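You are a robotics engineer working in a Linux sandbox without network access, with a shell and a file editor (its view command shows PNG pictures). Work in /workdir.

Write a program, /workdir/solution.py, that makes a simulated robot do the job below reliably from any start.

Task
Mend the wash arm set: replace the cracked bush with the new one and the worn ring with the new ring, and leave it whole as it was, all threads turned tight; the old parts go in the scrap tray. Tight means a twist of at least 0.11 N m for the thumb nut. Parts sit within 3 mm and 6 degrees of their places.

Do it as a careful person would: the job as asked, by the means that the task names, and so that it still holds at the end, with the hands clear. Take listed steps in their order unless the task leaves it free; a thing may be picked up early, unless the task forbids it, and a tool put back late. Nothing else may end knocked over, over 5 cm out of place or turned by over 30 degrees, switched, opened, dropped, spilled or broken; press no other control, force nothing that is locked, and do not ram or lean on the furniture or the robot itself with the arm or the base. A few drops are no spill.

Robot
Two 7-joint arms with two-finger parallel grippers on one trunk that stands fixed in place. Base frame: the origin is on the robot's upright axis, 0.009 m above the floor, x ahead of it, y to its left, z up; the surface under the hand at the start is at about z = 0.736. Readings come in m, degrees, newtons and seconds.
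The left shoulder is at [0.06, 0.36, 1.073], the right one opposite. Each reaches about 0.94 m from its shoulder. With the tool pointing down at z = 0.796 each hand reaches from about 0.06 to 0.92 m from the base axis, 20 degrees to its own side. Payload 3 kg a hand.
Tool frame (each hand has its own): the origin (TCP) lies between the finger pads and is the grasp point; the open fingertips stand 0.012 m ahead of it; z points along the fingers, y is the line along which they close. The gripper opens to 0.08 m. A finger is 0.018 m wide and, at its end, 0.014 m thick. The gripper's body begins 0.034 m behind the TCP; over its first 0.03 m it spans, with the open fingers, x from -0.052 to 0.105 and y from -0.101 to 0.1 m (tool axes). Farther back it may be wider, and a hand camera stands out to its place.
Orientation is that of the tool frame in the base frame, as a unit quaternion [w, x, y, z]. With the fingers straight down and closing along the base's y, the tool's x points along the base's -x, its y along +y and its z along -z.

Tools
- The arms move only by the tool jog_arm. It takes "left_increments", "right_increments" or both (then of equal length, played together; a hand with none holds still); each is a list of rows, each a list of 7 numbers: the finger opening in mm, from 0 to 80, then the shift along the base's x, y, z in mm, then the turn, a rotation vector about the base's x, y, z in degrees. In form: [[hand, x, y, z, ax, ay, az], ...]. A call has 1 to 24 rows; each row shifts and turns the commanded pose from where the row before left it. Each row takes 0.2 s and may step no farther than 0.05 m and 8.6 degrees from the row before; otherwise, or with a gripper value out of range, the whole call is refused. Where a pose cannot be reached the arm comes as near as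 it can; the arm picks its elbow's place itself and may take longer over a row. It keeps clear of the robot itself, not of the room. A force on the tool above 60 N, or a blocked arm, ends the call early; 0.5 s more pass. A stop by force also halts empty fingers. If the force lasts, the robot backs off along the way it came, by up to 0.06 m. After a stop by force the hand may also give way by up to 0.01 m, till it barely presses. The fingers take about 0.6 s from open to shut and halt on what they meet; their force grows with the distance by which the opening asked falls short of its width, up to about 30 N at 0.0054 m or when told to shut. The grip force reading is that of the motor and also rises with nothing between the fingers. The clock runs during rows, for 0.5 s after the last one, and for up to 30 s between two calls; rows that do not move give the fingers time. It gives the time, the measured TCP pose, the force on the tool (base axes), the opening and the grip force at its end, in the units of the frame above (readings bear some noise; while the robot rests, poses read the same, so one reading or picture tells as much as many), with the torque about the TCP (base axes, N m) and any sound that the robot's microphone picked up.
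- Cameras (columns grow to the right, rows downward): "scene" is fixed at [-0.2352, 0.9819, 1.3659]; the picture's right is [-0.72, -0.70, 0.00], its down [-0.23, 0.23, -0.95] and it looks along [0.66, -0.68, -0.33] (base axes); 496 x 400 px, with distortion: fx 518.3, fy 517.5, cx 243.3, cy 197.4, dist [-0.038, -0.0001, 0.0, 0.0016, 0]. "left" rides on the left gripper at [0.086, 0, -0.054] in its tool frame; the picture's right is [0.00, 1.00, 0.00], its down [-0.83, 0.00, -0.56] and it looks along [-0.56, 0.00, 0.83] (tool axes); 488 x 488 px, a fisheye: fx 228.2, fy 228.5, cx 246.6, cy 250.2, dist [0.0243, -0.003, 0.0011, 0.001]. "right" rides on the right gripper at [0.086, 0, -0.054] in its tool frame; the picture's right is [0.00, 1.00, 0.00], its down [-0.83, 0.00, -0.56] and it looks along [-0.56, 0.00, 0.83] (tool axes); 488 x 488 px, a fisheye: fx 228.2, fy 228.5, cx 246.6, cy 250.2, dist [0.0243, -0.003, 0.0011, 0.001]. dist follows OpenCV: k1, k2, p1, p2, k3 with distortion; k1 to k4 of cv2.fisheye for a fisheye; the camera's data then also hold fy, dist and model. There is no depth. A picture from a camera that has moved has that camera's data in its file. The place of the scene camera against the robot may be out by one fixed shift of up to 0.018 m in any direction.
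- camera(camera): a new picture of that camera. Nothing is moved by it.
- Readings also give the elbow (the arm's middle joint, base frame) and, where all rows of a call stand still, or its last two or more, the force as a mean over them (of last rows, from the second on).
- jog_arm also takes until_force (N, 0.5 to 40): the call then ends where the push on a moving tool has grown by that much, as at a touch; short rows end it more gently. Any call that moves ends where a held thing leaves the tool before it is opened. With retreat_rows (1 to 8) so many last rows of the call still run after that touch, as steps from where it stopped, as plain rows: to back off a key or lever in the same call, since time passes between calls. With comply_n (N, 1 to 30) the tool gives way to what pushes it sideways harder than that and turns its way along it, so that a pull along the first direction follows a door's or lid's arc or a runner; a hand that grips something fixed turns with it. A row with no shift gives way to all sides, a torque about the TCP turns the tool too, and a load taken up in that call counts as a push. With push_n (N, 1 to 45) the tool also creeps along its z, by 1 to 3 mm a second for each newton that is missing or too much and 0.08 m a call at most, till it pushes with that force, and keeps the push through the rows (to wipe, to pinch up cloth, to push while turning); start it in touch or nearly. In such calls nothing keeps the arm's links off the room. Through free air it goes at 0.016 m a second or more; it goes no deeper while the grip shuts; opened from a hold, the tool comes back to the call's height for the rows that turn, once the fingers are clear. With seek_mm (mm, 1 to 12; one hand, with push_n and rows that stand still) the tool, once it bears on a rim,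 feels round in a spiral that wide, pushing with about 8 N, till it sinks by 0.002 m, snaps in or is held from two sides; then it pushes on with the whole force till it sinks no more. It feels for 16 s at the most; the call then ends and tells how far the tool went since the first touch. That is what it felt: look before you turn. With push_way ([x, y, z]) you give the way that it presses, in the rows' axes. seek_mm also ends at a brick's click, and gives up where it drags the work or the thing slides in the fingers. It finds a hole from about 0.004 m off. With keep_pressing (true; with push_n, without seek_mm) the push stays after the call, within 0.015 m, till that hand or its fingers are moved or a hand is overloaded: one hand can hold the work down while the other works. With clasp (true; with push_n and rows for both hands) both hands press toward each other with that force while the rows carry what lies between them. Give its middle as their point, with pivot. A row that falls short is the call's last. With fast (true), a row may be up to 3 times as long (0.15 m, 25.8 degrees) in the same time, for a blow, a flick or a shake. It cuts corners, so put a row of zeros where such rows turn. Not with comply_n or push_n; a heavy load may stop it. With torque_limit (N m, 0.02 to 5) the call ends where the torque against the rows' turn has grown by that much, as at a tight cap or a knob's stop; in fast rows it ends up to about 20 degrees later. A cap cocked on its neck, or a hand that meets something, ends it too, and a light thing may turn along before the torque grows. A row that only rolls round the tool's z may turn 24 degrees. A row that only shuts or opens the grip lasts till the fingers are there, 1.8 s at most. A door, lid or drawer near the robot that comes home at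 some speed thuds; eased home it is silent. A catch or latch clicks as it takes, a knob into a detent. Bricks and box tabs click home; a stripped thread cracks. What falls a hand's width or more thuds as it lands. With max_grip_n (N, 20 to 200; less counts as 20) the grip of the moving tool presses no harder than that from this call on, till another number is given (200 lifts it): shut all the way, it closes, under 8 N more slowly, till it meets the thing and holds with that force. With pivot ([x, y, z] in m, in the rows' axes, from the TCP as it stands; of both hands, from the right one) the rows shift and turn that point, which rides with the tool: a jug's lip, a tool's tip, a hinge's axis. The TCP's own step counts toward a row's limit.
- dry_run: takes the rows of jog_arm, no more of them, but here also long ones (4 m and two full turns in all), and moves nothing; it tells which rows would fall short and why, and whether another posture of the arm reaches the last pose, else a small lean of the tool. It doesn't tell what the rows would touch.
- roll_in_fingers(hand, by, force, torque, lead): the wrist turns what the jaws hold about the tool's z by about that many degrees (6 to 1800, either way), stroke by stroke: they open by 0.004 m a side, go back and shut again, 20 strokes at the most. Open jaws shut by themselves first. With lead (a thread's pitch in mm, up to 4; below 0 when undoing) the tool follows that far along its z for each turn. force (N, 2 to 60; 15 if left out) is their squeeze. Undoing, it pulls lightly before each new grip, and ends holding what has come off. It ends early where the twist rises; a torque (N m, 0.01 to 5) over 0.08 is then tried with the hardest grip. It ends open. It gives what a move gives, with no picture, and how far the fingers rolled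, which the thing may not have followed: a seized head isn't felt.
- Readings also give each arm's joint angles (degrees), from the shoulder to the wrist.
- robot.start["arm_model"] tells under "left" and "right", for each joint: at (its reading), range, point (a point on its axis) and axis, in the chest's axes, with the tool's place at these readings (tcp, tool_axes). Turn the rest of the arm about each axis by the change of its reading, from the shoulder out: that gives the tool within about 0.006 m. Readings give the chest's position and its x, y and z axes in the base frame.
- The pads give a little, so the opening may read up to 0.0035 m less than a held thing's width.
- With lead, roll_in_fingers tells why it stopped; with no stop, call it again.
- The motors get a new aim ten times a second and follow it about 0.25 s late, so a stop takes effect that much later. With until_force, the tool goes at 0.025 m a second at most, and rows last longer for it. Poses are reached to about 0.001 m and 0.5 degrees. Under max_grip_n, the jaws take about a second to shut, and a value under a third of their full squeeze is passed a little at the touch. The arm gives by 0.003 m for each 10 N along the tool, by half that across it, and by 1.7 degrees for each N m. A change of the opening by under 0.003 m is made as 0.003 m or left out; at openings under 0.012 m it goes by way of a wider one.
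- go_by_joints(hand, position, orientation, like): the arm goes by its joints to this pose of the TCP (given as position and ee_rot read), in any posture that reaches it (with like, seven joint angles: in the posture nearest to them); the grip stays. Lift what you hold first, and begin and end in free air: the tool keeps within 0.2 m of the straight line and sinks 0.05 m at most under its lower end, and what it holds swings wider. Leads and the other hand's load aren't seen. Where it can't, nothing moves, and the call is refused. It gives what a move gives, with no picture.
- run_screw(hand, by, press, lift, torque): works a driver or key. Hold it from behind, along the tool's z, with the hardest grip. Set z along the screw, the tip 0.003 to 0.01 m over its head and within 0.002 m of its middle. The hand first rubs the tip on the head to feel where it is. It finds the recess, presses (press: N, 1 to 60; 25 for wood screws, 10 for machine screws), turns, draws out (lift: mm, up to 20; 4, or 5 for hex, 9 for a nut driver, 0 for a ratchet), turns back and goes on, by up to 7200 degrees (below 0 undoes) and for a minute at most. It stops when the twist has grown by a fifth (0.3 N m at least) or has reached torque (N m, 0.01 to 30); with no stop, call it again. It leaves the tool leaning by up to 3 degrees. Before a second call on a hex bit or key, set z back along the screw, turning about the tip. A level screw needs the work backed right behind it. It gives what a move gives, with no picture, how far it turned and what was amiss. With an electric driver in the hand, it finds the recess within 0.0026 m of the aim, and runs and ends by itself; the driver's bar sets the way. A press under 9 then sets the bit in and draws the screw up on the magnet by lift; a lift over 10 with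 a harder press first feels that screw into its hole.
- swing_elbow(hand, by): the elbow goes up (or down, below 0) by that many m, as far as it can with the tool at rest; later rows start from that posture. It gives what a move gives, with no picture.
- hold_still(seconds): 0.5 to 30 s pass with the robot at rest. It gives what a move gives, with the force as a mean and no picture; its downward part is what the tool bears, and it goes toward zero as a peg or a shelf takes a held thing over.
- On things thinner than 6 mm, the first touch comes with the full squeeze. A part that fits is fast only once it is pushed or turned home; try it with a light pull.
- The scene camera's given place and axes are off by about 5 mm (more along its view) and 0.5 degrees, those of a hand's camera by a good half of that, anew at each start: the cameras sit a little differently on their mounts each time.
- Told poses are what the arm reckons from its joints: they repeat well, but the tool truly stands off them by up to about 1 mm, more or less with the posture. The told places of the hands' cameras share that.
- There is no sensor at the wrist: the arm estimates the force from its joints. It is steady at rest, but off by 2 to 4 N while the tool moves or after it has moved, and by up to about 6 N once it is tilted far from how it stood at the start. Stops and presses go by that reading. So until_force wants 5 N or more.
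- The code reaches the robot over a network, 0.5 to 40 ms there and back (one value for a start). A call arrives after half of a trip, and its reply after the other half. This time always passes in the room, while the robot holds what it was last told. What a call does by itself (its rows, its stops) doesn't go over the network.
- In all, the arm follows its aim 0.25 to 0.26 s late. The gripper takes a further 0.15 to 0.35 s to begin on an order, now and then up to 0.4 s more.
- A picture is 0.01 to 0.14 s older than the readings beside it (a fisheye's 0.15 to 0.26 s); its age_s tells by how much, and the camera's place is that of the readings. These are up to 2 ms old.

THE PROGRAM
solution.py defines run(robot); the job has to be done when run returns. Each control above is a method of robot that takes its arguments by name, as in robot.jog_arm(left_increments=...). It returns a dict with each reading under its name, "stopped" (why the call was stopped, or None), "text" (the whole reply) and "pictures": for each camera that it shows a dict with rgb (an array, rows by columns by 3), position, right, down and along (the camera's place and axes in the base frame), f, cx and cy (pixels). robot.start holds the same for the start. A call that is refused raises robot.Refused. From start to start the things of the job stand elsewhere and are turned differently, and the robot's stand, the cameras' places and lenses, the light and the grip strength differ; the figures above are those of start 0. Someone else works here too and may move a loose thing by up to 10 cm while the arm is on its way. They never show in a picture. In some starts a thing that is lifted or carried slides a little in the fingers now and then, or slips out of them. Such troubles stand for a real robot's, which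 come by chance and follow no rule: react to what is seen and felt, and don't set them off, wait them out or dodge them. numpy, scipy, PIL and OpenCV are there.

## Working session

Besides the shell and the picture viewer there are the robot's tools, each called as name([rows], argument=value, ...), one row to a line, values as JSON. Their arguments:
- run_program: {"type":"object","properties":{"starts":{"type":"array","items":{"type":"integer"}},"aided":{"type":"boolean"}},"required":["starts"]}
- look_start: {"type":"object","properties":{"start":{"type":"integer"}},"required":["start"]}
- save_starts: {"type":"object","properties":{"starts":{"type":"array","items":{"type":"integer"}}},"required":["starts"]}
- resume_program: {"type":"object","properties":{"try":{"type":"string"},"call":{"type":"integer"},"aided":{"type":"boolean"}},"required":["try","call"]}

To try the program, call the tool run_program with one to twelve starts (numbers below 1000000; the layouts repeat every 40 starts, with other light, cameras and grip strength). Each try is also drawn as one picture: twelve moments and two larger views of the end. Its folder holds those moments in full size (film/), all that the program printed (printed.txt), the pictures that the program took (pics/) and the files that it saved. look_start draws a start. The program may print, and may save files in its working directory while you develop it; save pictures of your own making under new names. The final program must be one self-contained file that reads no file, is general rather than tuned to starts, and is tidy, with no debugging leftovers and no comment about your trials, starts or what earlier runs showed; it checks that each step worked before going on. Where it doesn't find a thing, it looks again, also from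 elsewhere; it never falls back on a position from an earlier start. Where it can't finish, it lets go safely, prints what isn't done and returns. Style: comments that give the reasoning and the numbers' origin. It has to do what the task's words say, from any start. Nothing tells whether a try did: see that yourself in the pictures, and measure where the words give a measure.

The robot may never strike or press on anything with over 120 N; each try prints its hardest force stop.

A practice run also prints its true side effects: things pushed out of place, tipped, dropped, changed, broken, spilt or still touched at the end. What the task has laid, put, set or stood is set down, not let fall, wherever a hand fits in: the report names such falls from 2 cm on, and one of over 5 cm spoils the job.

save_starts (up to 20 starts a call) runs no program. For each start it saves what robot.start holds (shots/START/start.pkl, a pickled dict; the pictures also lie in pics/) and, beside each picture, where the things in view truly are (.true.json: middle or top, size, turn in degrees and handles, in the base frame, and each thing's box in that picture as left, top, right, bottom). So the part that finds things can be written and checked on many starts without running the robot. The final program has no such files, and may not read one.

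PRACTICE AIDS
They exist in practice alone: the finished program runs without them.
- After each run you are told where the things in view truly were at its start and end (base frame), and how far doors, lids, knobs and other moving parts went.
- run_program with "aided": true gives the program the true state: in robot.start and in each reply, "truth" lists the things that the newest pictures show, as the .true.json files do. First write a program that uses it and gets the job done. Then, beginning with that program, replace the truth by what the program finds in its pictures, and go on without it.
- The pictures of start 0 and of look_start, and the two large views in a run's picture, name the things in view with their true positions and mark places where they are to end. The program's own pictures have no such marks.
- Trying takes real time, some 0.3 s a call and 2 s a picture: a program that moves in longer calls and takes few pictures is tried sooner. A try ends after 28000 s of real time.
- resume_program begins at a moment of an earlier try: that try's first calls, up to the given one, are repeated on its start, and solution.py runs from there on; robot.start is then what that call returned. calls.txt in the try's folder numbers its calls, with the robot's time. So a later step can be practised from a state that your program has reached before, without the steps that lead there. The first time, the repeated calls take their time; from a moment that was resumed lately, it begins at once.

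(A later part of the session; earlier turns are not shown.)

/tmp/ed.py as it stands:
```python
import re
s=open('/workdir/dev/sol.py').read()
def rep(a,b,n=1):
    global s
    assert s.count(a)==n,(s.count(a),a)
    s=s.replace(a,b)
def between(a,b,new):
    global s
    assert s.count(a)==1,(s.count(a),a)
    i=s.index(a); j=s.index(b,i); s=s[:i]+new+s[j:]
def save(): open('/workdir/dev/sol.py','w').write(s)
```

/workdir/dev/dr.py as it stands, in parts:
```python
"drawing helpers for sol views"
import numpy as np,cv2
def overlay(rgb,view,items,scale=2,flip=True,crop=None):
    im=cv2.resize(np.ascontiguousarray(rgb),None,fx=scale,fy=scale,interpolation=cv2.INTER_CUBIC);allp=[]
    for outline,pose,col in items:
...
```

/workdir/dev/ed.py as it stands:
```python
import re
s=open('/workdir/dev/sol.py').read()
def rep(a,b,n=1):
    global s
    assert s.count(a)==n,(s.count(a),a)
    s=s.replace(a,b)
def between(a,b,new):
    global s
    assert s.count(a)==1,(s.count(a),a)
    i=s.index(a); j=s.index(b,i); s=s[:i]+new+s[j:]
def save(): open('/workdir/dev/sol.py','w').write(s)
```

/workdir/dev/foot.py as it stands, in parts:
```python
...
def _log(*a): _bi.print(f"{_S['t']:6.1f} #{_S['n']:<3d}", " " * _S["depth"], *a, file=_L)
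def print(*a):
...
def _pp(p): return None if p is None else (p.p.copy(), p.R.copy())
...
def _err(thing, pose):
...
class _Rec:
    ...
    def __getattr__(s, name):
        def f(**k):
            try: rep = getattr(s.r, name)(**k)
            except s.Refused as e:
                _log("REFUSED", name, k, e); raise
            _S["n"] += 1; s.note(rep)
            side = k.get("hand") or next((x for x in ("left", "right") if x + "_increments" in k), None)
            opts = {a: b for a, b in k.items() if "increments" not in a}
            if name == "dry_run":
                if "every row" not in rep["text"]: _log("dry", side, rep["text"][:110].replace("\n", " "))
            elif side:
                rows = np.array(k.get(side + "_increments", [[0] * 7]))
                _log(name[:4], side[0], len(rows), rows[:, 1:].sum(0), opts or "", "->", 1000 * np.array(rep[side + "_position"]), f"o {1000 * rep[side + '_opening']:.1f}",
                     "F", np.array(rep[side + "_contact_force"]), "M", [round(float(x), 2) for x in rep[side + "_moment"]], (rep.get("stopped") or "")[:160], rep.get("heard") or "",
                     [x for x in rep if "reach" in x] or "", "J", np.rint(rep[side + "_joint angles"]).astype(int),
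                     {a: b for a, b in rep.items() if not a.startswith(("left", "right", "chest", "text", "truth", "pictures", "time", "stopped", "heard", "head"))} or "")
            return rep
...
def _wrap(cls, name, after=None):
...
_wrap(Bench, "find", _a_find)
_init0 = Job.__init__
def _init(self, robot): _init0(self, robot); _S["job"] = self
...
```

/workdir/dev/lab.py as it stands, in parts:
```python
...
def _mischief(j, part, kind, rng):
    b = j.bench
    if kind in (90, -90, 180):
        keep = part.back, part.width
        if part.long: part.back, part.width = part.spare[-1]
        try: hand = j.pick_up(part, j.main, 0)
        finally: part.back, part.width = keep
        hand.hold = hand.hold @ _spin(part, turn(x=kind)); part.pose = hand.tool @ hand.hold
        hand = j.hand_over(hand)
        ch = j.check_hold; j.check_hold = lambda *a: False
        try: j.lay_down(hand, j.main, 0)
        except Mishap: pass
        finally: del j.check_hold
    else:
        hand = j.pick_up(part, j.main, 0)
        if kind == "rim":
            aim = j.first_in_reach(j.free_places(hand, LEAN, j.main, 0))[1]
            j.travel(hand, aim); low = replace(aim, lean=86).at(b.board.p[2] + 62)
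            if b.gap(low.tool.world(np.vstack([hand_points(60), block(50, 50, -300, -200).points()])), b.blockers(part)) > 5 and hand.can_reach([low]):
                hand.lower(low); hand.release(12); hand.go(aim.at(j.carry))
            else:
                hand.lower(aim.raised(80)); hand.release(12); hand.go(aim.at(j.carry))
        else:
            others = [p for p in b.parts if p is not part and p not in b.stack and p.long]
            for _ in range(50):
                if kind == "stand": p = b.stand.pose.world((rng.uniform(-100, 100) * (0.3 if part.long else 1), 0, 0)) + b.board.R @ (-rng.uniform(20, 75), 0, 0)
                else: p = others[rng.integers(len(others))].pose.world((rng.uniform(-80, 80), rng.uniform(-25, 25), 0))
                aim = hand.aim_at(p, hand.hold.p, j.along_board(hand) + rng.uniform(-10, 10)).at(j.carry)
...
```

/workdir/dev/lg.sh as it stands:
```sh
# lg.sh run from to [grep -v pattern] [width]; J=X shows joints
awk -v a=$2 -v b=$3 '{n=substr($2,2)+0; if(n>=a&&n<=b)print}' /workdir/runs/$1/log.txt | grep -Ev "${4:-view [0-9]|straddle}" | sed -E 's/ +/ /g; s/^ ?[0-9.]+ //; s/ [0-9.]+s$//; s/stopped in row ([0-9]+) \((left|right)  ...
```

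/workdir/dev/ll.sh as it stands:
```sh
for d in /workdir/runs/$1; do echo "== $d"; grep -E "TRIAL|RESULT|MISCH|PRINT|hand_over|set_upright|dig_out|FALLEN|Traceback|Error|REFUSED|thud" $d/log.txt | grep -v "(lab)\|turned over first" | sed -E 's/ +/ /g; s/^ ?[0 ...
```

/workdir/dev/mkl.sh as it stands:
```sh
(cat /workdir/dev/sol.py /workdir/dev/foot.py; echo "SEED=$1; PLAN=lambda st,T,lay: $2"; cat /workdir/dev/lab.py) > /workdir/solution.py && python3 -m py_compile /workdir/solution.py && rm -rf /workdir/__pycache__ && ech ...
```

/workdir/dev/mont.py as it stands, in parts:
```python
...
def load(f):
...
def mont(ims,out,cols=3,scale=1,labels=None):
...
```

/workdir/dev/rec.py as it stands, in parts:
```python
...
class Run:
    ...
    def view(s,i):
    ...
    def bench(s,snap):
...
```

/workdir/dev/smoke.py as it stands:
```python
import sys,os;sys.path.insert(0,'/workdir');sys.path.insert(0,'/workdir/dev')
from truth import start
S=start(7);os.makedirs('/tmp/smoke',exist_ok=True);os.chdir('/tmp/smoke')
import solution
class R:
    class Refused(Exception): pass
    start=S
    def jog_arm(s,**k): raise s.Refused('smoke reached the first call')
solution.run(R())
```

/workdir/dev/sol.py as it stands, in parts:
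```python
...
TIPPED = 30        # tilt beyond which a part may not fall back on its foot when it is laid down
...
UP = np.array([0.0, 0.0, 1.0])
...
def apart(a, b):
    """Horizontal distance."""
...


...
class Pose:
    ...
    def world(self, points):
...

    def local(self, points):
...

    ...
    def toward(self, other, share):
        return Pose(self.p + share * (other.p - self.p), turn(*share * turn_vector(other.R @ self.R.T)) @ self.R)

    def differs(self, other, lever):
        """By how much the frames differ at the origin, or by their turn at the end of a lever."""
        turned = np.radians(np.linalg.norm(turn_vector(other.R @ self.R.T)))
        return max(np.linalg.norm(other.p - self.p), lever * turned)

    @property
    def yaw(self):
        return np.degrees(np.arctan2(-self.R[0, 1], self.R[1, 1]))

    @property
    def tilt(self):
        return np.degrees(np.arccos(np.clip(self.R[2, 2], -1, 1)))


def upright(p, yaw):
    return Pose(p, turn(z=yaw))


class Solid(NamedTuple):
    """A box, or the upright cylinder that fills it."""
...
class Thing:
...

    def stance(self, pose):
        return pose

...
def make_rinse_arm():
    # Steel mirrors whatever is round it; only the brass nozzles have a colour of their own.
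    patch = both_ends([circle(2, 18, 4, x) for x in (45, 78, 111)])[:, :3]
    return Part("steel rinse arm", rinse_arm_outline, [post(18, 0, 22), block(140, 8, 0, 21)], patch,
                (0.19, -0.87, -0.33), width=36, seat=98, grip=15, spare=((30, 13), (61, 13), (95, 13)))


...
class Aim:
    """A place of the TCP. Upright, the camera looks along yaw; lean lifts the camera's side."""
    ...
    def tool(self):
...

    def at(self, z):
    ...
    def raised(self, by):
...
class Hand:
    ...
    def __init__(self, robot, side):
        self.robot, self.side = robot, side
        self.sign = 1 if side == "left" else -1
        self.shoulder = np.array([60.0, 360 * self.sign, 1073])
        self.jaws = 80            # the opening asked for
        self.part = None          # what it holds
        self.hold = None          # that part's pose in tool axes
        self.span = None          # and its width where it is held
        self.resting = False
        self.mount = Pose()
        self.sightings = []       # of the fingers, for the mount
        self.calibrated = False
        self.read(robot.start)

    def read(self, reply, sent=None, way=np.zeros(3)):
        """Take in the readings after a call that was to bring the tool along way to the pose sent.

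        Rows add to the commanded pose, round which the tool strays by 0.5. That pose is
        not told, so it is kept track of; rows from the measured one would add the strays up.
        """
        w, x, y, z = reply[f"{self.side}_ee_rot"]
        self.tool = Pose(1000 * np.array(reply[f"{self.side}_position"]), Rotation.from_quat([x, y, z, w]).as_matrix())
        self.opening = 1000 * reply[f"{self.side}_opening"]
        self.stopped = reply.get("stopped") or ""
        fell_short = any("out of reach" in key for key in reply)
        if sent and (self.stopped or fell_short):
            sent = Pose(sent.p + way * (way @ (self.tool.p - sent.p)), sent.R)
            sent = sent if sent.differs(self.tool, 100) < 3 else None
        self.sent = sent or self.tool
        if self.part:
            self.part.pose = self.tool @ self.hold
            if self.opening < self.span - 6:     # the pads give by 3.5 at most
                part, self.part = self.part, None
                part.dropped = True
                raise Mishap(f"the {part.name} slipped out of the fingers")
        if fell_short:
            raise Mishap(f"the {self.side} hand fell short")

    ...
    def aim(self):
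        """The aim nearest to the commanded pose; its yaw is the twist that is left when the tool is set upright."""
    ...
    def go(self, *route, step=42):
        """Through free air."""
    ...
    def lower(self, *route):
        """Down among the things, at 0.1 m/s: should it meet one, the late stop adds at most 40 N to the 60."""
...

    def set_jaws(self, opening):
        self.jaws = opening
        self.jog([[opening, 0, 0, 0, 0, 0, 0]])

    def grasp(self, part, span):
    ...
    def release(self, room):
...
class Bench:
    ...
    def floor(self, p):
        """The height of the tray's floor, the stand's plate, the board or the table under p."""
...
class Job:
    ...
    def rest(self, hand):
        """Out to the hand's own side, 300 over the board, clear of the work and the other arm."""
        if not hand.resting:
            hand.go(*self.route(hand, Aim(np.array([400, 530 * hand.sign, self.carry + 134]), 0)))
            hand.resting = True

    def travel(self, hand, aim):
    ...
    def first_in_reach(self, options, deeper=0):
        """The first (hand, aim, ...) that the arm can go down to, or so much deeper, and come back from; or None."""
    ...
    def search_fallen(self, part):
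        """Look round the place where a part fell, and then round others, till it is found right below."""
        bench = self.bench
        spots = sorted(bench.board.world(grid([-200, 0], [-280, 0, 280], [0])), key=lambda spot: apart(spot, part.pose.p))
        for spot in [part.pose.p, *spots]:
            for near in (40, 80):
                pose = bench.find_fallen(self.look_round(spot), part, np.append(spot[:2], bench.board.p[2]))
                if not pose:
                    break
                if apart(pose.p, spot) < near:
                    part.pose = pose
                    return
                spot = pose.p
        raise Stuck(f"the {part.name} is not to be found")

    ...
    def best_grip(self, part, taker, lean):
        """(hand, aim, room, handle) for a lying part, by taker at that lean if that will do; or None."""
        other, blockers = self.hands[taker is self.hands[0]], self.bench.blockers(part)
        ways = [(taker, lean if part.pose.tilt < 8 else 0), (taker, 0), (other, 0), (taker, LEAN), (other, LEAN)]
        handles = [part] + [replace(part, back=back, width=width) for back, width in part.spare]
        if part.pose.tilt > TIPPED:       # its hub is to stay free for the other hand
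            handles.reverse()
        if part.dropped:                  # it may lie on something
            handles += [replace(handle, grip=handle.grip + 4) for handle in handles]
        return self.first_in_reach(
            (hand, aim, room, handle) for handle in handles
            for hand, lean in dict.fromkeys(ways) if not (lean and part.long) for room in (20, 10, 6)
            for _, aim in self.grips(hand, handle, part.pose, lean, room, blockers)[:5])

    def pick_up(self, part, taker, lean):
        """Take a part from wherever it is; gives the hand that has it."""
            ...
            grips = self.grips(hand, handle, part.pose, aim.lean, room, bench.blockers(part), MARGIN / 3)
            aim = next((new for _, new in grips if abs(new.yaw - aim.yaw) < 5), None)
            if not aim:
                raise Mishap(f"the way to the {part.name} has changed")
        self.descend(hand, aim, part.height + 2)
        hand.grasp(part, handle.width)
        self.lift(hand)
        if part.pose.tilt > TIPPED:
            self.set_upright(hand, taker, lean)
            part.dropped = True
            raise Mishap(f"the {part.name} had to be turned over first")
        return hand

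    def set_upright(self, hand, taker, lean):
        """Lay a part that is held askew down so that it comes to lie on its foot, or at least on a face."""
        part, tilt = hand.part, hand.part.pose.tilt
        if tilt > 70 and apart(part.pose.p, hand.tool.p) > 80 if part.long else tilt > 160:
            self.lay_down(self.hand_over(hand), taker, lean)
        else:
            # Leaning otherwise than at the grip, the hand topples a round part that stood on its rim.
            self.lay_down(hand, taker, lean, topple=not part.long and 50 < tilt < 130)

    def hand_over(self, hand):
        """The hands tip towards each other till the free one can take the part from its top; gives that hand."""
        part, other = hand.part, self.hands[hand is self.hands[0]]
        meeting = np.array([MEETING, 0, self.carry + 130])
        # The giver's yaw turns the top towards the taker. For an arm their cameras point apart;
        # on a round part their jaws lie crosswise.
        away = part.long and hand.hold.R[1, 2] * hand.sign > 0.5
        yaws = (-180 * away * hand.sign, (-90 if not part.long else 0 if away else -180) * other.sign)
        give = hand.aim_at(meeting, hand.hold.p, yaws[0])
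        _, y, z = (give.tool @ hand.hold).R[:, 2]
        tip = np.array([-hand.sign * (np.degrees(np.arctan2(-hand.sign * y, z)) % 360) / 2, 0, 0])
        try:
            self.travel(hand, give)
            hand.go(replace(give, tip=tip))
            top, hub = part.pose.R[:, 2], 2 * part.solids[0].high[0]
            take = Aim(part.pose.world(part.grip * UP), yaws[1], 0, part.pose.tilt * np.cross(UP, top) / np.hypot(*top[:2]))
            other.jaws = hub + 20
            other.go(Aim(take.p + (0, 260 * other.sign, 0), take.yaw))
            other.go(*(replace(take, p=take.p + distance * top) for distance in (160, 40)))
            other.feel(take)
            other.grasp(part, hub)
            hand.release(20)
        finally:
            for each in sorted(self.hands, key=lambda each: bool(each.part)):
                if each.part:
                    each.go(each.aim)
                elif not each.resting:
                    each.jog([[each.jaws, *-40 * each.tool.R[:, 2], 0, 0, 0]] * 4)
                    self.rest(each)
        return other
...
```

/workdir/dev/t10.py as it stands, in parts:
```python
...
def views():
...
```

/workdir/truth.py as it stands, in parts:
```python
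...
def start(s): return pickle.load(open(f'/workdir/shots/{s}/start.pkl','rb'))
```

```bash
cd /workdir; sed -i 's/"heard", "head"))/"heard", "head", "hardest", "stops"))/' dev/foot.py; J=X sh dev/lg.sh 022_start3 219 231 'view [0-9]|find [^s]|find st[a]|find sc' 200 | sed 's/{.hardest.*//'; J=X sh dev/lg.sh 022_start1 215 236 'view [0-9]|find ' 200| sed 's/{.hardest.*//';  J=X sh dev/lg.sh 022_start1 333 340 'view [0-9]|find [^s]|find st[a]|find sc' 200| sed 's/{.hardest.*//'; cat > dev/jr.py <<'E'
import sys,glob,re,numpy as np
for f in sorted(glob.glob('/workdir/runs/'+sys.argv[1]+'/log.txt')):
    o=[]
    for s in 'lr':
        J=np.array([[int(x) for x in m.split()] for m in re.findall(r'jog_ '+s+r' .* J \[([^]]*)\]',open(f).read())])
        o.append(f"{s} {J.min(0)[[0,1,2,4]]} {J.max(0)[[0,1,2,4]]}")
    print(f.split('/')[-2],*o)
E
python3 dev/jr.py '020*'
```

```text
#219 find steel rinse arm v52 s 0.53 [547.4 -38.1 752.9] err [-0.6 0.9 -0.1] yaw -0.4
#219 see steel rinse arm v52 g1 s 0.53 vis 0.97 [547.3 -38.2 753.1] err [-0.7 0.8 0.1] yaw -0.3
#219 > descend right 24
#220 r 2 [ 0.3 0.4 -30.9 0 0 0.9] -> [ 536.9 -132.2 791. ] o 32.9 F [0.4 1.7 2.1] J [-107 -38 136 127 49 34 -91] {'stops so far': 1}
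#221 r 2 [ 0 -0.1 -23.8 0 0 0 ] {uf: 7} -> [ 536.9 -132.6 767.3] o 32.9 F [-0.3 0.8 2.7] J [-109 -41 139 126 52 32 -94] {'stops so far': 1}
#222 r 1 [0 0 0 0 0 0.] -> [ 536.9 -132.5 767.2] o 13.3 F [-0.3 0.9 3. ] J [-109 -41 139 126 53 32 -94] {'stops so far': 1}
#222 > lift right
#223 r 6 [ 0 0 151.2 0 0 0 ] -> [ 536. -132.3 918.3] o 13.3 F [-0.9 1.5 -2.8] J [-90 -23 115 130 30 44 -79] {'stops so far': 1}
#223 > hand_over right
#224 r 18 [ 98.2 143.9 133.3 0.1 0.1 96.4] -> [ 635.1 11.5 1051.3] o 13.3 F [-1.2 1.5 -0.9] J [-114 -32 137 86 23 71 -159] {'stops so far': 1}
#225 r 6 [0 0 0.2 45.1 -0.1 0.1] -> [ 635.1 11.8 1052.2] o 13.3 F [-2.1 0.5 -1.2] J [-122 -22 142 104 68 59 -194] {'stops so far': 1}
#226 l 7 [ 140.2 -253.5 -0.9 0 0 0 ] -> [ 538.9 278.6 1053. ] o 56.0 F [-0.7 -0.3 0.8] J [ 8 -9 2 132 0 57 9] {'stops so far': 1}
#227 l 9 [ 0.6 -232.7 27.8 -45.2 -0.2 0 ] -> [ 540 44.6 1080.1] o 56.0 F [-0.3 -0.4 0.1] J [ 21 -2 4 127 58 50 -12] {'stops so far': 1}
#228 l 2 [ 0.2 -28.3 -28.1 0 0 0 ] {uf: 7} -> [ 539.6 16.4 1052.5] o 56.0 F [-0.8 -0.7 0.9] J [ 23 2 5 126 61 45 -14] {'stops so far': 1}
#229 l 1 [0 0 0 0 0 0.] -> [ 539.6 16.4 1052.5] o 0.0 F [-0.9 -0.9 0.9] J [ 23 2 5 126 61 45 -14] {'stops so far': 1}
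#230 l 4 [ -0.3 113.2 113.1 0 0 0 ] -> [ 540.3 128.1 1165.5] o 0.0 F [-0.6 -0.7 0.6] J [ 16 -11 -2 125 50 64 -8] {'stops so far': 1}
#231 l 11 [-139.9 400.1 -112.2 45.2 0.2 0 ] -> [ 400.2 528.7 1052.9] o 0.0 F [-0.1 0.7 1.1] J [-13 -29 -13 150 -7 59 -20] {'stops so far': 1}
#215 l 6 [ 0 0 151.2 0 0 0 ] -> [545.4 184.3 909.7] o 13.0 F [-1.1 0.8 -5.1] J [-100 -18 120 133 24 41 -84] 
#215 > hand_over left
#216 l 19 [ 89.7 -194.6 133.7 -0.1 0 -92.7] -> [ 635.5 -9.7 1043.4] o 13.0 F [-1.9 2.2 -3.8] J [-116 -31 141 87 20 70 -159] 
#217 l 6 [ 0 -0.2 -0.1 -45. 0 0 ] -> [ 634.8 -9.2 1043. ] o 13.0 F [-0.5 1.8 -1.3] J [-121 -23 141 104 70 59 -195] 
#218 r 7 [139.6 255.6 0.1 0 0 0.1] -> [ 538.5 -275.8 1043.2] o 56.1 F [ 0.4 -0.2 2.3] J [ 23 -9 -12 133 -2 56 12] 
#219 r 9 [ 0.1 232. 28.2 45.3 -0.3 0 ] -> [ 538.2 -43.1 1071.8] o 56.1 F [ 1.4 0.7 -0.2] J [ 36 -2 -11 128 58 48 -14] 
#220 r 3 [ 0.3 28.4 -28.2 0 0 0 ] {uf: 7} -> [ 539.6 -14.4 1042.6] o 56.1 F [1. 0.1 2.3] J [ 38 3 -9 126 63 45 -16] 
#221 r 1 [0 0 0 0 0 0.] -> [ 539.6 -14.5 1043.1] o 22.0 F [0.7 0.4 1.5] J [ 38 3 -9 126 63 45 -16] 
#222 l 1 [0 0 0 0 0 0.] -> [ 635.1 -9.8 1043.2] o 33.0 F [0.2 0.5 0.8] J [-121 -23 141 104 70 59 -195] 
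#223 l 4 [ 0.1 113. 113.3 0 0 0 ] -> [ 634.4 102.9 1156.2] o 33.0 F [ 0.6 -0.8 0.3] J [-120 -9 130 106 56 70 -190] 
#224 l 24 [-209.2 379.7 -100.5 39.9 66.1 142.3] -> [ 425.4 482.4 1054.9] o 33.0 F [-0.6 -0.8 -3.5] J [-145 42 130 146 -29 67 -15] 
#225 l 3 [-26.1 47.5 -12.6 5. 0.9 20 ] -> [ 399.4 529.9 1042.2] o 33.0 F [ 0.8 0.3 -2.9] J [-147 48 126 148 -40 70 6] 
#226 r 6 [ 0 0 0 -45.3 0.3 0 ] -> [ 539.4 -14.6 1042.8] o 22.0 F [-0.6 0.6 0.8] J [ 44 9 -9 112 2 60 35] 
#226 > lay_down right left 0
#226 > carry_to right 12
#228 r 15 [ -23.7 82.8 -133.9 0 0 93.4] -> [515.5 68.5 907.9] o 22.0 F [ 0.6 -0.6 2. ] J [ 45 24 -1 110 1 45 -51] 
#229 > set_down right 12
#230 r 7 [ 0 0 -135.8 0 0 0 ] -> [515.5 69.1 772.3] o 22.0 F [-0.9 0.3 0.9] J [ 43 40 0 108 0 32 -50] 
#231 r 2 [ 0 -0.1 -21.9 0 0 0 ] {uf: 7} -> [515.5 69. 764.4] o 22.0 F [-1.3 1.5 0.8] STOP2 force on the tool changed by as much as was asked; the commanded pose now lies on the row's line, as far alon
#233 r 1 [ 0 -0.1 -13.4 0 0 0 ] {uf: 7} -> [515.3 68.9 764.4] o 22.0 F [-1. 0.4 1.9] STOP1 force on the tool changed by as much as was asked; the commanded pose now lies on the row's line, as far alon
#235 r 1 [ 0 -0.1 -13.4 0 0 0 ] {uf: 7} -> [515.3 68.8 764.4] o 22.0 F [-0.6 0.5 2.1] STOP1 force on the tool changed by as much as was asked; the commanded pose now lies on the row's line, as far alo
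#236 PRINT Trying again: the steel rinse arm slipped (lab).
#236 > recover steel rinse arm
#236 > lift right
#333 l 10 [-52.5 82.3 0.4 0 0 78.4] -> [415.8 194.3 907.9] o 32.8 F [-2. 1. -3.5] J [-105 14 126 157 -21 34 -49] 
#334 find steel rinse arm v87 s 0.35 [430.8 100 755.1] err [ 1.8 -0.1 -0.8] yaw 43.6 tilt 94.5/90
#335 l 5 [ 1.9 0.4 -88.2 0 0 -0.6] -> [418.7 194.3 820.1] o 32.8 F [-0.5 1.9 -1.1] J [-104 -12 135 155 29 18 -85] 
#336 find steel rinse arm v88 s 0.37 [430.2 100.7 753.8] err [ 1.2 0.6 -2.1] yaw 43.2 tilt 94.4/90
#336 > descend left 24
#337 l 2 [ -0.5 0.8 -32.4 0 0 -0.1] -> [418. 195.3 787.2] o 32.8 F [-0.9 1.8 -2.7] J [-113 -19 147 153 43 15 -96] 
#338 l 2 [ 0 0.1 -23.9 0 0 0 ] {uf: 7} -> [418.6 195.7 763.8] o 32.8 F [-1. 1. -1.] J [-116 -24 152 150 53 14 -104] 
#339 l 1 [0 0 0 0 0 0.] -> [418.1 195.3 763.9] o 13.0 F [-1.2 1.3 -1.8] J [-116 -24 152 150 53 14 -104] 
#339 > lift left
#340 l 5 [ 0 0 145.3 0 0 0 ] -> [417.9 194.8 910 ] o 13.0 F [-0.5 0.5 -4.8] J [-97 18 117 156 -28 36 -45] 
#340 > set_upright left left 0
#340 > hand_over left
020_start58 l [ -31  -86 -125 -162] [164  57  40   4] r [ -7 -31 -26 -15] [25 47  4  8]
020_start64 l [-13 -33 -43 -75] [64 67 38 31] r [-34 -30 -16 -38] [20 54 43  5]
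020_start65 l [-10 -29 -17 -10] [12 20 16  0] r [-22 -30 -19 -74] [51 69 37  6]
020_start66 l [-34 -29  -7 -59] [38 68 51  5] r [ -6 -31 -21 -12] [26 54  7  1]
020_start69 l [-33 -29 -11 -77] [43 72 40  7] r [-38 -30 -22 -24] [31 48 36  6]
020_start71 l [-35 -28  -6 -69] [36 67 50  5] r [ -3 -31 -26 -15] [28 53  4  6]
020_start72 l [ -9 -30 -17 -10] [ -9 -30 -17 -10] r [-10 -32 -23 -82] [42 81 40 15]
020_start73 l [-31 -29  -4 -73] [28 58 50  2] r [ -9 -30 -20 -18] [39 56 19  1]
020_start76 l [  1 -32 -26 -15] [  1 -32 -26 -15] r [ -28  -31  -21 -102] [36 60 42  9]
020_start77 l [-28 -28  -4 -75] [44 73 50  4] r [-20 -30 -17 -10] [18 43 18  3]
020_start78 l [ -34  -33  -28 -123] [58 64 38 11] r [-14 -34 -34 -21] [35 69 24  9]
020_start79 l [-47 -30  -5 -79] [43 69 74  8] r [ -8 -32 -24 -18] [38 51 20  5]
```

```bash
cd /workdir; grep -E "jog_ l|> (scrap|mount|lay_)" runs/020_start58/log.txt | awk '{n=substr($2,2)+0; if(n>=106&&n<=200)print}' | sed -E 's/ +/ /g; s/^ ?[0-9.]+ //; s/jog_ l [0-9]+ \[ ?[^ ]+ [^ ]+ [^ ]+ /[/; s/ o .* J / J /; s/\{[^}]*\}//' | grep -vE '\[ ?-?0\.[0-3]? -?0\.[0-3]? -?0\.[0-3]? ?\]' | cut -c1-120; python3 - <<'E'
import pickle
s=pickle.load(open('/workdir/shots/7/start.pkl','rb'))
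print([j['range'] for j in s['arm_model']['left']['joints']] if 'joints' in s['arm_model']['left'] else s['arm_model']['left'].keys())
E
grep "see steel rinse" runs/019_start37/log.txt | sed -E 's/ +/ /g' | cut -c1-140 | head -8;  grep -B3 -A3 "o 13\." runs/019_start37/log.txt | sed -E 's/ +/ /g' | cut -c1-140 | head -8
```

```text
#107 > lay_aside grey wash arm
#110 [0. -0. -79.3] -> [750.1 168.6 908.1] J [ 7 40 11 85 -9 56 -59] 
#116 > lay_down left left 0
#124 > scrap cracked bush
#126 [30.1 -36.1 -60.9] -> [760.7 99.4 908.5] J [ 28 41 -1 89 -63 48 -70] 
#132 > lay_down left right 0
#137 [-0. -0. -26.5] -> [646.6 -82.1 908.5] J [ 39 37 4 97 -74 40 -68] 
#144 [-10.7 45.8 150.2] -> [ 420.8 471.8 1030.1] J [-23 -27 5 153 3 55 -36] 
#145 [0. 0. 16.7] -> [ 399. 531. 1042.6] J [-31 -28 4 151 2 56 -29] 
#162 > mount new bush
#165 [0.3 0.1 -193.3] -> [461.1 187.1 918. ] J [ 23 -4 0 149 0 35 -170] 
#166 [-10.8 -45.7 0. ] -> [461.7 187.6 907.7] J [ 99 -32 -86 157 -138 33 -61] 
#175 [-0. -0. 52.9] -> [760.1 101.1 908.2] J [ 164 -64 -115 89 -108 83 -67] 
#181 > lay_ready new ring
#182 > lay_ready thumb nut
#183 > mount grey wash arm
#185 [-30.1 36.1 60.1] -> [515.4 54.9 908.3] J [139 -78 -90 121 -80 84 -1] 
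#189 [-0. -0. 0.8] -> [515.2 54.2 780.8] J [ 142 -84 -104 119 -91 75 1] 
dict_keys(['at', 'range', 'point', 'axis', 'slides', 'tcp', 'tool_axes'])
 128.1 #57 see steel rinse arm v17 g3 s 0.53 vis 0.90 [713.1 25.7 848.2] err [0.1 0.7 0.2] yaw 0.0 tilt 0.0/0 0.04s
```

```bash
cd /workdir; ls runs/022_start3/film; grep -E "#22[0-9]|#23[0-4]" runs/022_start3/log.txt | grep jog_.r | sed -E 's/ +/ /g; s/ J .*//' | cut -c1-150; sh dev/lg.sh 022_start3 232 240 'view [0-9]|find [^s]|find st[a]|find sc' 200 | sed 's/{.hardest.*//; s/{.stops.*//'
```

```text
00_0s.png
01_34s.png
02_64s.png
03_86s.png
04_112s.png
05_132s.png
06_168s.png
07_200s.png
08_255s.png
09_301s.png
10_372s.png
11_420s.png
 353.6 #220 jog_ r 2 [ 0.3 0.4 -30.9 0. 0. 0.9] -> [ 536.9 -132.2 791. ] o 32.9 F [0.4 1.7 2.1] M [-0.07, 0.13, -0.15]
 355.1 #221 jog_ r 2 [ -0. -0.1 -23.8 0. 0. 0. ] {'until_force': 7} -> [ 536.9 -132.6 767.3] o 32.9 F [-0.3 0.8 2.7] M [0.01, 0.07, -0.01]
 356.4 #222 jog_ r 1 [0. 0. 0. 0. 0. 0.] -> [ 536.9 -132.5 767.2] o 13.3 F [-0.3 0.9 3. ] M [0.13, 0.14, -0.02]
 358.1 #223 jog_ r 6 [ 0. 0. 151.2 0. 0. 0. ] -> [ 536. -132.3 918.3] o 13.3 F [-0.9 1.5 -2.8] M [-0.2, 0.03, -0.21]
 362.3 #224 jog_ r 18 [ 98.2 143.9 133.3 0.1 0.1 96.4] -> [ 635.1 11.5 1051.3] o 13.3 F [-1.2 1.5 -0.9] M [-0.09, -0.29, -0.08]
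 364.1 #225 jog_ r 6 [-0. -0. 0.2 45.1 -0.1 0.1] -> [ 635.1 11.8 1052.2] o 13.3 F [-2.1 0.5 -1.2] M [-0.04, -0.24, -0.04]
 380.0 #232 jog_ r 6 [ 0. 0. 0. -45.1 0. -0. ] -> [ 635.4 11.4 1052.4] o 13.3 F [0.4 1. 0. ] M [0.07, -0.01, -0.2]
 381.6 #233 jog_ r 5 [ 0. 0. -133. -0. -0. -0.] -> [634.9 10.9 919.4] o 13.5 F [-0.5 0.3 -0.5] M [-0.24, 0.02, -0.05]
#232 r 6 [ 0 0 0 -45.1 0 0 ] -> [ 635.4 11.4 1052.4] o 13.3 F [0.4 1. 0 ] 
#232 MISCHIEF MISHAP the jaws shut to 0 mm, not on the steel rinse arm
#232 PRINT Trying again: the steel rinse arm slipped (lab).
#232 > recover steel rinse arm
#232 > lift right
#233 r 5 [ 0 0 -133. 0 0 -0.] -> [634.9 10.9 919.4] o 13.5 F [-0.5 0.3 -0.5] 
#233 > lay_down right right 0
#233 > carry_to right 12
#235 r 20 [-139.9 -72.3 0 -0.1 0 -126.5] -> [495.5 -60.5 919.4] o 13.3 F [1. 1.4 0.9] 
#236 see steel rinse arm v53 g1 NONE [(0.23, 0.38)]
#236 see steel rinse arm v53 g8 NONE [(0.11, 0.38), (0.29, 0.43), (0.25, 0.5), (0.23, 0.51), (0.22, 0.45), (0.2, 0.49), (0.27, 0.41), (0.28, 0.41)]
#236 > set_down right 12
#237 r 7 [ 0 0 -131.3 0 0 0 ] -> [495. -60.5 786.9] o 13.1 F [-1.3 0.4 3.3] 
#238 r 2 [ 0 -0.1 -39.8 0 0 0 ] {uf: 14} -> [494.9 -60.3 768.3] o 13.1 F [-0.6 1.1 1.8] STOP2 force on the tool changed by as much as was asked; the commanded pose now lies on the row's line, as far a
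#239 r 1 [0 0 0 0 0 0.] -> [494.9 -60.3 768.3] o 25.0 F [-0.7 1. 1.8] 
#240 r 4 [ 0 0 151. 0 0 0.] -> [495. -61.1 918.8] o 25.0 F [ 0 -0.2 -0.2] 
```

```bash
cd /workdir/dev; python3 - <<'E'
from rec import *
r=Run('022_start3');print(r.views[53]['truth']['steel rinse arm'],r.views[53]['tool'][0])
mont([r.view(53).lens['rgb'][::-1,::-1]],'/tmp/a.png',1,1)
E
```

```text
{'name': 'steel rinse arm', 'centre': [0.526, -0.021, 0.859], 'size': [0.28, 0.036, 0.022], 'yaw': -127.0, 'tilt': 45, 'foot_top_z': [0.753, 0.966], 'n': 236} [495.5 -60.5 919.4]
```

View /tmp/a.png

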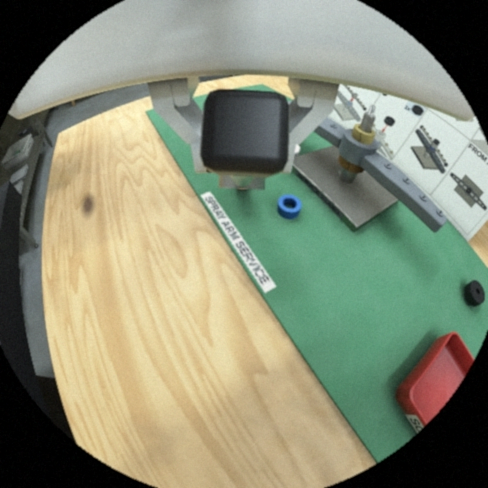

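```bash
cd /workdir/dev; cat > /tmp/e.py <<'E'
exec(open('/workdir/dev/ed.py').read())
rep('spare=((30, 13), (61, 13), (95, 13))','spare=((33, 13), (61, 13), (95, 13))')
between('''        handles = [part] + [replace''','''        return self.first_in_reach(
''','')
rep('for handle in handles\n','for handle in part.handles()\n')
rep('''    def stance(self, pose):
        """The upright''','''    def handles(self):
        """Copies of it for each way to take it, the best first."""
        handles = [self] + [replace(self, back=back, width=width) for back, width in self.spare]
        if self.pose.tilt > TIPPED:       # off its middle, so that the other hand has room as well
            handles.sort(key=lambda handle: not handle.back)
        if self.dropped:                  # higher up, should it lie on something
            handles += [replace(handle, grip=handle.grip + 4) for handle in handles]
        return handles

    def stance(self, pose):
        """The upright''')
rep('self.set_upright(hand, taker, lean)','self.set_upright(hand, handle, taker, lean)')
rep('def set_upright(self, hand, taker, lean)','def set_upright(self, hand, handle, taker, lean)')
rep('if tilt > 70 and apart(part.pose.p, hand.tool.p) > 80 if part.long else tilt > 160:','if tilt > (75 if part.long else 160) and handle.back == part.handles()[0].back:')
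rep('self.hand_over(hand), taker','self.hand_over(hand, handle.width), taker')
rep('def hand_over(self, hand):','def hand_over(self, hand, span):')
rep('''            top, hub = part.pose.R[:, 2], 2 * part.solids[0].high[0]
            take = Aim(part.pose.world(part.grip * UP), yaws[1], 0, part.pose.tilt * np.cross(UP, top) / np.hypot(*top[:2]))
            other.jaws = hub + 20
''','''            top, opposite = part.pose.R[:, 2], part.pose.world((-part.pose.local(hand.tool.p)[0], 0, part.grip))
            take = Aim(opposite, yaws[1], 0, part.pose.tilt * np.cross(UP, top) / np.hypot(*top[:2]))
            other.jaws = span + 16
''')
rep('''            other.grasp(part, hub)
            hand.release(20)''','''            other.grasp(part, span)
            hand.release(12)''')
rep('''        self.stopped = reply.get''','''        self.joints = reply[f"{self.side}_joint angles"]
        self.stopped = reply.get''')
rep('''        self.read(robot.start)
''','''        self.read(robot.start)
        self.home = list(self.joints)
''')
rep('''    def set_jaws(self''','''    @property
    def sags(self):
        """Whether the elbow has swung far out and down, which turns joints 1 and 3 against each other."""
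        return abs(self.joints[0] - self.joints[2]) > 90

    def raise_elbow(self):
        x, y, z, w = Rotation.from_matrix(self.sent.R).as_quat()
        try:
            self.read(self.robot.go_by_joints(hand=self.side, position=list(self.sent.p / 1000),
                                              orientation=[w, x, y, z], like=self.home))
        except self.robot.Refused as refusal:
            print(f"The {self.side} arm keeps its posture: {refusal}")

    def set_jaws(self''')
rep('''            hand.resting = True
''','''            if hand.sags:
                hand.raise_elbow()
            hand.resting = True
''')
rep('''        bench = self.bench
        if part in bench.stack:
            if part is bench.nut:''','''        bench = self.bench
        for hand in self.hands:
            if hand.sags:
                self.rest(hand)
        if part in bench.stack:
            if part is bench.nut:''')
save()
s=open('/workdir/dev/lab.py').read()
s=s.replace("if part.long: part.back, part.width = part.spare[-1]","if part is b.rinse_arm: part.back, part.width = part.spare[0]\n        span = part.width").replace("j.hand_over(hand)","j.hand_over(hand, span)")
a=s.index("            j.travel(hand, aim); low");b=s.index("        else:\n            others")
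s=s[:a]+"""            j.travel(hand, aim); hand.lower(replace(aim, lean=53).at(b.floor(aim.p) + part.width / 2 + 7)); hand.release(12); hand.go(aim.at(j.carry))\n"""+s[b:]
s=s.replace("""        hand = j.pick_up(part, j.main, 0)
        if kind == "rim":""","""        if kind == "rim":
            d0 = j.descend; j.descend = lambda hand, aim, s: d0(hand, replace(aim, lean=-24).raised(-1), s)
        try: hand = j.pick_up(part, j.main, 0)
        finally: vars(j).pop("descend", None)
        if kind == "rim":""")
s+='''def _a_fallen(self, a, k, r, snap, dt):
    _log("FALLEN", a[1].name, [v.index for v in a[0]], _err(a[1], r) if r else "NONE", f"{dt:.1f}s")
    _S["ops"].append(dict(view=a[0][-1].index if a[0] else 0, views=[v.index for v in a[0]], thing=a[1].name, centre=a[2], result=_pp(r), snap=snap, caller="fallen"))
'''
i=s.index('def _a_fallen');f=open('/workdir/dev/foot.py').read()
open('/workdir/dev/foot.py','w').write(f.replace('_init0 = Job',s[i:]+'_wrap(Bench, "find_fallen", _a_fallen)\n_init0 = Job'))
open('/workdir/dev/lab.py','w').write(s[:i])
E
python3 /tmp/e.py; sh mkl.sh 0 'st[:2]+[T("nut",["rim","stand"][lay%2]),T(["new_ring","new_bush"][lay%2],"rim"),st[2],T("rinse_arm",[90,-90,180][lay%3]),st[3],T("new_ring",["arm","stand"][lay%2]),st[4],T("wash_arm",[180,90,"arm","stand"][lay%4]),T("new_bush","stand"),T("rinse_arm","stand")]'; python3 smoke.py | tail -3
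```

```text
built
```

run_program(starts=[4,5,6,7,8,9,10,11], aided=true)

```text
start 4: the program ran to its end; ended at 968 s after 639 calls; force stops 0; side effects: none; picture: runs/023_start4/film.png
truly, at the start (base frame, m): new bush middle [0.693, 0.309, 0.765], turned -83.0 degrees; grey wash arm middle [0.788, 0.195, 0.827], turned -76.0 degrees; new ring middle [0.566, 0.342, 0.764], turned -129.0 degrees; steel rinse arm middle [0.788, 0.195, 0.866], turned -76.0 degrees; thumb nut middle [0.788, 0.195, 0.887], turned -76.0 degrees; cracked bush middle [0.788, 0.195, 0.805], turned -76.0 degrees; worn ring middle [0.788, 0.195, 0.848], turned -76.0 degrees; scrap tray top [0.763, -0.131, 0.761], turned -76.0 degrees; scrap tray middle [0.763, -0.131, 0.772], turned -76.0 degrees
truly, at the end (base frame, m): new bush middle [0.694, 0.309, 0.765], turned -83.0 degrees; grey wash arm middle [0.443, 0.223, 0.765], turned -76.0 degrees; new ring middle [0.678, 0.163, 0.764], turned 21.0 degrees; steel rinse arm middle [0.564, 0.036, 0.769], turned -77.0 degrees; thumb nut middle [0.746, 0.493, 0.766], turned 99.0 degrees; cracked bush middle [0.788, 0.194, 0.805], turned -74.0 degrees; worn ring middle [0.771, -0.167, 0.768], turned -136.0 degrees; scrap tray top [0.763, -0.131, 0.761], turned -76.0 degrees

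start 5: the program ran to its end; ended at 661 s after 434 calls; force stops 0; side effects: none; picture: runs/023_start5/film.png
truly, at the start (base frame, m): new bush middle [0.679, 0.0, 0.753], turned 35.0 degrees; grey wash arm middle [0.812, -0.161, 0.815], turned -102.0 degrees; new ring middle [0.833, 0.015, 0.752], turned -41.0 degrees; steel rinse arm middle [0.812, -0.161, 0.854], turned -102.0 degrees; thumb nut middle [0.812, -0.161, 0.876], turned -102.0 degrees; cracked bush middle [0.812, -0.161, 0.793], turned -102.0 degrees; worn ring middle [0.812, -0.161, 0.836], turned -102.0 degrees; scrap tray top [0.643, -0.442, 0.749], turned -102.0 degrees; scrap tray middle [0.643, -0.442, 0.76], turned -102.0 degrees
truly, at the end (base frame, m): new bush middle [0.714, -0.057, 0.753], turned -42.0 degrees; grey wash arm middle [0.519, -0.042, 0.753], turned -103.0 degrees; new ring middle [0.833, 0.015, 0.752], turned -41.0 degrees; steel rinse arm middle [0.643, -0.084, 0.756], turned -102.0 degrees; thumb nut middle [0.755, -0.459, 0.754], turned 9.0 degrees; cracked bush middle [0.812, -0.162, 0.793], turned -102.0 degrees; worn ring middle [0.65, -0.405, 0.756], turned -102.0 degrees; scrap tray top [0.643, -0.442, 0.749], turned -102.0 degrees; scrap tray middle [0.643, -0.442, 0.76], turned -102.0 degrees

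start 6: the program ran to its end; ended at 1123 s after 757 calls; force stops 1, the hardest at 60 N; side effects: none; picture: runs/023_start6/film.png
truly, at the start (base frame, m): new bush middle [0.548, 0.267, 0.763], turned 136.0 degrees; grey wash arm middle [0.727, 0.008, 0.826], turned -98.0 degrees; new ring middle [0.643, 0.214, 0.763], turned -84.0 degrees; steel rinse arm middle [0.727, 0.008, 0.865], turned -98.0 degrees; thumb nut middle [0.727, 0.008, 0.886], turned -98.0 degrees; cracked bush middle [0.727, 0.008, 0.804], turned -98.0 degrees; worn ring middle [0.727, 0.008, 0.847], turned -98.0 degrees; scrap tray top [0.582, -0.285, 0.76], turned -98.0 degrees; scrap tray middle [0.582, -0.285, 0.771], turned -98.0 degrees; service stand middle [0.727, 0.008, 0.823], turned -98.0 degrees; green kit board middle [0.698, 0.012, 0.753], turned -98.0 degrees
truly, at the end (base frame, m): new bush middle [0.603, 0.14, 0.764], turned 55.0 degrees; grey wash arm middle [0.414, 0.123, 0.764], turned -98.0 degrees; new ring middle [0.587, -0.017, 0.763], turned -68.0 degrees; steel rinse arm middle [0.468, -0.037, 0.761], turned -98.0 degrees; thumb nut middle [0.667, 0.276, 0.765], turned -163.0 degrees; cracked bush middle [0.728, 0.008, 0.804], turned -97.0 degrees; worn ring middle [0.585, -0.248, 0.767], turned 22.0 degrees; scrap tray top [0.582, -0.285, 0.76], turned -98.0 degrees; red crew t-shirt middle [0.709, -0.557, 0.794], its own corners (two of the hem, then the upper outer ends) [[0.615, -0.552, 0.753], [0.721, -0.54, 0.752], [0.612, -0.673, 0.762], [0.649, -0.488, 0.751]], the middle of its top edge [0.814, -0.603, 0.755], 12% lying open; scrap tray middle [0.582, -0.285, 0.771], turned -98.0 degrees

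start 7: the program ran to its end; ended at 909 s after 604 calls; force stops 0; side effects: none; picture: runs/023_start7/film.png
truly, at the start (base frame, m): new bush middle [0.54, 0.223, 0.757], turned -178.0 degrees; grey wash arm middle [0.701, -0.01, 0.819], turned -88.0 degrees; new ring middle [0.615, 0.23, 0.756], turned 72.0 degrees; steel rinse arm middle [0.701, -0.01, 0.858], turned -88.0 degrees; thumb nut middle [0.701, -0.01, 0.879], turned -88.0 degrees; cracked bush middle [0.701, -0.01, 0.797], turned -88.0 degrees; worn ring middle [0.701, -0.01, 0.84], turned -88.0 degrees; scrap tray top [0.609, -0.324, 0.753], turned -88.0 degrees; scrap tray middle [0.609, -0.324, 0.764], turned -88.0 degrees; green kit board middle [0.671, -0.011, 0.746], turned -88.0 degrees; service stand middle [0.701, -0.01, 0.815], turned -88.0 degrees
truly, at the end (base frame, m): new bush middle [0.577, 0.085, 0.757], turned 20.0 degrees; grey wash arm middle [0.435, -0.052, 0.757], turned -87.0 degrees; new ring middle [0.574, -0.002, 0.756], turned 93.0 degrees; steel rinse arm middle [0.51, 0.161, 0.76], turned -87.0 degrees; thumb nut middle [0.758, -0.27, 0.758], turned 21.0 degrees; cracked bush middle [0.701, -0.009, 0.797], turned -87.0 degrees; worn ring middle [0.608, -0.29, 0.76], turned -88.0 degrees; scrap tray top [0.609, -0.324, 0.753], turned -88.0 degrees; scrap tray middle [0.609, -0.324, 0.764], turned -88.0 degrees

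start 8: the program ran to its end; ended at 1311 s after 821 calls; force stops 0; side effects: none; picture: runs/023_start8/film.png
truly, at the start (base frame, m): new bush middle [0.757, 0.368, 0.752], turned -174.0 degrees; grey wash arm middle [0.838, 0.17, 0.814], turned -85.0 degrees; new ring middle [0.572, 0.332, 0.745], turned -50.0 degrees; steel rinse arm middle [0.838, 0.17, 0.853], turned -85.0 degrees; thumb nut middle [0.838, 0.17, 0.874], turned -85.0 degrees; cracked bush middle [0.838, 0.17, 0.792], turned -85.0 degrees; worn ring middle [0.838, 0.17, 0.835], turned -85.0 degrees; scrap tray top [0.758, -0.147, 0.748], turned -85.0 degrees
truly, at the end (base frame, m): new bush middle [0.716, 0.205, 0.752], turned 108.0 degrees; grey wash arm middle [0.495, 0.376, 0.752], turned -85.0 degrees; new ring middle [0.709, 0.057, 0.751], turned -108.0 degrees; steel rinse arm middle [0.567, 0.013, 0.749], turned -90.0 degrees; thumb nut middle [0.66, 0.416, 0.753], turned -144.0 degrees; cracked bush middle [0.837, 0.17, 0.792], turned -85.0 degrees; worn ring middle [0.756, -0.11, 0.755], turned -11.0 degrees; scrap tray top [0.758, -0.147, 0.748], turned -85.0 degrees

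start 9: the program ran to its end; ended at 1562 s after 914 calls; force stops 0; side effects: sa nut on the floor; picture: runs/023_start9/film.png
truly, at the start (base frame, m): new bush middle [0.689, 0.226, 0.753], turned -130.0 degrees; grey wash arm middle [0.801, -0.055, 0.815], turned -102.0 degrees; new ring middle [0.734, 0.135, 0.752], turned 92.0 degrees; steel rinse arm middle [0.801, -0.055, 0.854], turned -102.0 degrees; thumb nut middle [0.801, -0.055, 0.875], turned -102.0 degrees; cracked bush middle [0.801, -0.055, 0.793], turned -102.0 degrees; worn ring middle [0.801, -0.055, 0.836], turned -102.0 degrees; scrap tray top [0.635, -0.337, 0.749], turned -102.0 degrees; scrap tray middle [0.635, -0.337, 0.76], turned -102.0 degrees
truly, at the end (base frame, m): new bush middle [0.725, -0.179, 0.753], turned -149.0 degrees; grey wash arm middle [0.578, 0.108, 0.753], turned -102.0 degrees; new ring middle [0.693, -0.015, 0.752], turned 161.0 degrees; steel rinse arm middle [0.648, 0.041, 0.756], turned -102.0 degrees; cracked bush middle [0.802, -0.056, 0.793], turned -102.0 degrees; worn ring middle [0.642, -0.301, 0.756], turned -177.0 degrees; scrap tray top [0.635, -0.337, 0.749], turned -102.0 degrees; scrap tray middle [0.635, -0.337, 0.76], turned -102.0 degrees; red crew t-shirt middle [0.741, -0.617, 0.783], its own corners (two of the hem, then the upper outer ends) [[0.648, -0.606, 0.742], [0.755, -0.602, 0.74], [0.636, -0.727, 0.751], [0.686, -0.545, 0.74]], the middle of its top edge [0.842, -0.671, 0.743], 12% lying open

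start 10: the program ran to its end; ended at 1394 s after 877 calls; force stops 0; side effects: none; picture: runs/023_start10/film.png
truly, at the start (base frame, m): new bush middle [0.551, 0.298, 0.76], turned -104.0 degrees; grey wash arm middle [0.706, 0.071, 0.822], turned -94.0 degrees; new ring middle [0.514, 0.214, 0.759], turned -36.0 degrees; steel rinse arm middle [0.706, 0.071, 0.861], turned -94.0 degrees; thumb nut middle [0.706, 0.071, 0.882], turned -94.0 degrees; cracked bush middle [0.706, 0.071, 0.8], turned -94.0 degrees; worn ring middle [0.706, 0.071, 0.843], turned -94.0 degrees; scrap tray top [0.582, -0.232, 0.756], turned -94.0 degrees; scrap tray middle [0.582, -0.232, 0.767], turned -94.0 degrees; red crew t-shirt middle [0.728, -0.494, 0.79], its own corners (two of the hem, then the upper outer ends) [[0.634, -0.496, 0.749], [0.739, -0.476, 0.748], [0.64, -0.617, 0.758], [0.663, -0.43, 0.747]], the middle of its top edge [0.836, -0.532, 0.751], 12% lying open
truly, at the end (base frame, m): new bush middle [0.518, 0.106, 0.76], turned -60.0 degrees; grey wash arm middle [0.399, 0.182, 0.76], turned -94.0 degrees; steel rinse arm middle [0.441, -0.112, 0.757], turned -94.0 degrees; thumb nut middle [0.624, 0.336, 0.761], turned -155.0 degrees; cracked bush middle [0.706, 0.071, 0.8], turned -93.0 degrees; worn ring middle [0.584, -0.196, 0.763], turned -93.0 degrees; scrap tray top [0.582, -0.232, 0.756], turned -94.0 degrees; red crew t-shirt middle [0.728, -0.494, 0.79], its own corners (two of the hem, then the upper outer ends) [[0.634, -0.496, 0.749], [0.739, -0.476, 0.748], [0.64, -0.617, 0.758], [0.663, -0.43, 0.747]], the middle of its top edge [0.836, -0.532, 0.751], 12% lying open

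start 11: the program ran to its end; ended at 1475 s after 921 calls; force stops 0; side effects: none; picture: runs/023_start11/film.png
truly, at the start (base frame, m): new bush middle [0.794, 0.147, 0.756], turned -125.0 degrees; grey wash arm middle [0.805, -0.093, 0.818], turned -102.0 degrees; new ring middle [0.656, 0.14, 0.755], turned 164.0 degrees; steel rinse arm middle [0.805, -0.093, 0.857], turned -102.0 degrees; thumb nut middle [0.805, -0.093, 0.878], turned -102.0 degrees; cracked bush middle [0.805, -0.093, 0.796], turned -102.0 degrees; worn ring middle [0.805, -0.093, 0.839], turned -102.0 degrees; scrap tray top [0.636, -0.374, 0.752], turned -102.0 degrees; scrap tray middle [0.636, -0.374, 0.763], turned -102.0 degrees
truly, at the end (base frame, m): new bush middle [0.691, -0.007, 0.756], turned 124.0 degrees; grey wash arm middle [0.443, -0.208, 0.756], turned -103.0 degrees; new ring middle [0.676, -0.152, 0.755], turned -128.0 degrees; steel rinse arm middle [0.764, -0.069, 0.78], turned -110.0 degrees; thumb nut middle [0.78, -0.417, 0.757], turned 9.0 degrees; cracked bush middle [0.805, -0.093, 0.796], turned -97.0 degrees; worn ring middle [0.644, -0.339, 0.759], turned -59.0 degrees; scrap tray top [0.636, -0.373, 0.752], turned -102.0 degrees; scrap tray middle [0.636, -0.373, 0.763], turned -102.0 degrees; red crew t-shirt middle [0.741, -0.655, 0.786], its own corners (two of the hem, then the upper outer ends) [[0.647, -0.642, 0.745], [0.754, -0.639, 0.744], [0.634, -0.763, 0.754], [0.686, -0.582, 0.743]], the middle of its top edge [0.841, -0.709, 0.747], 12% lying open
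```

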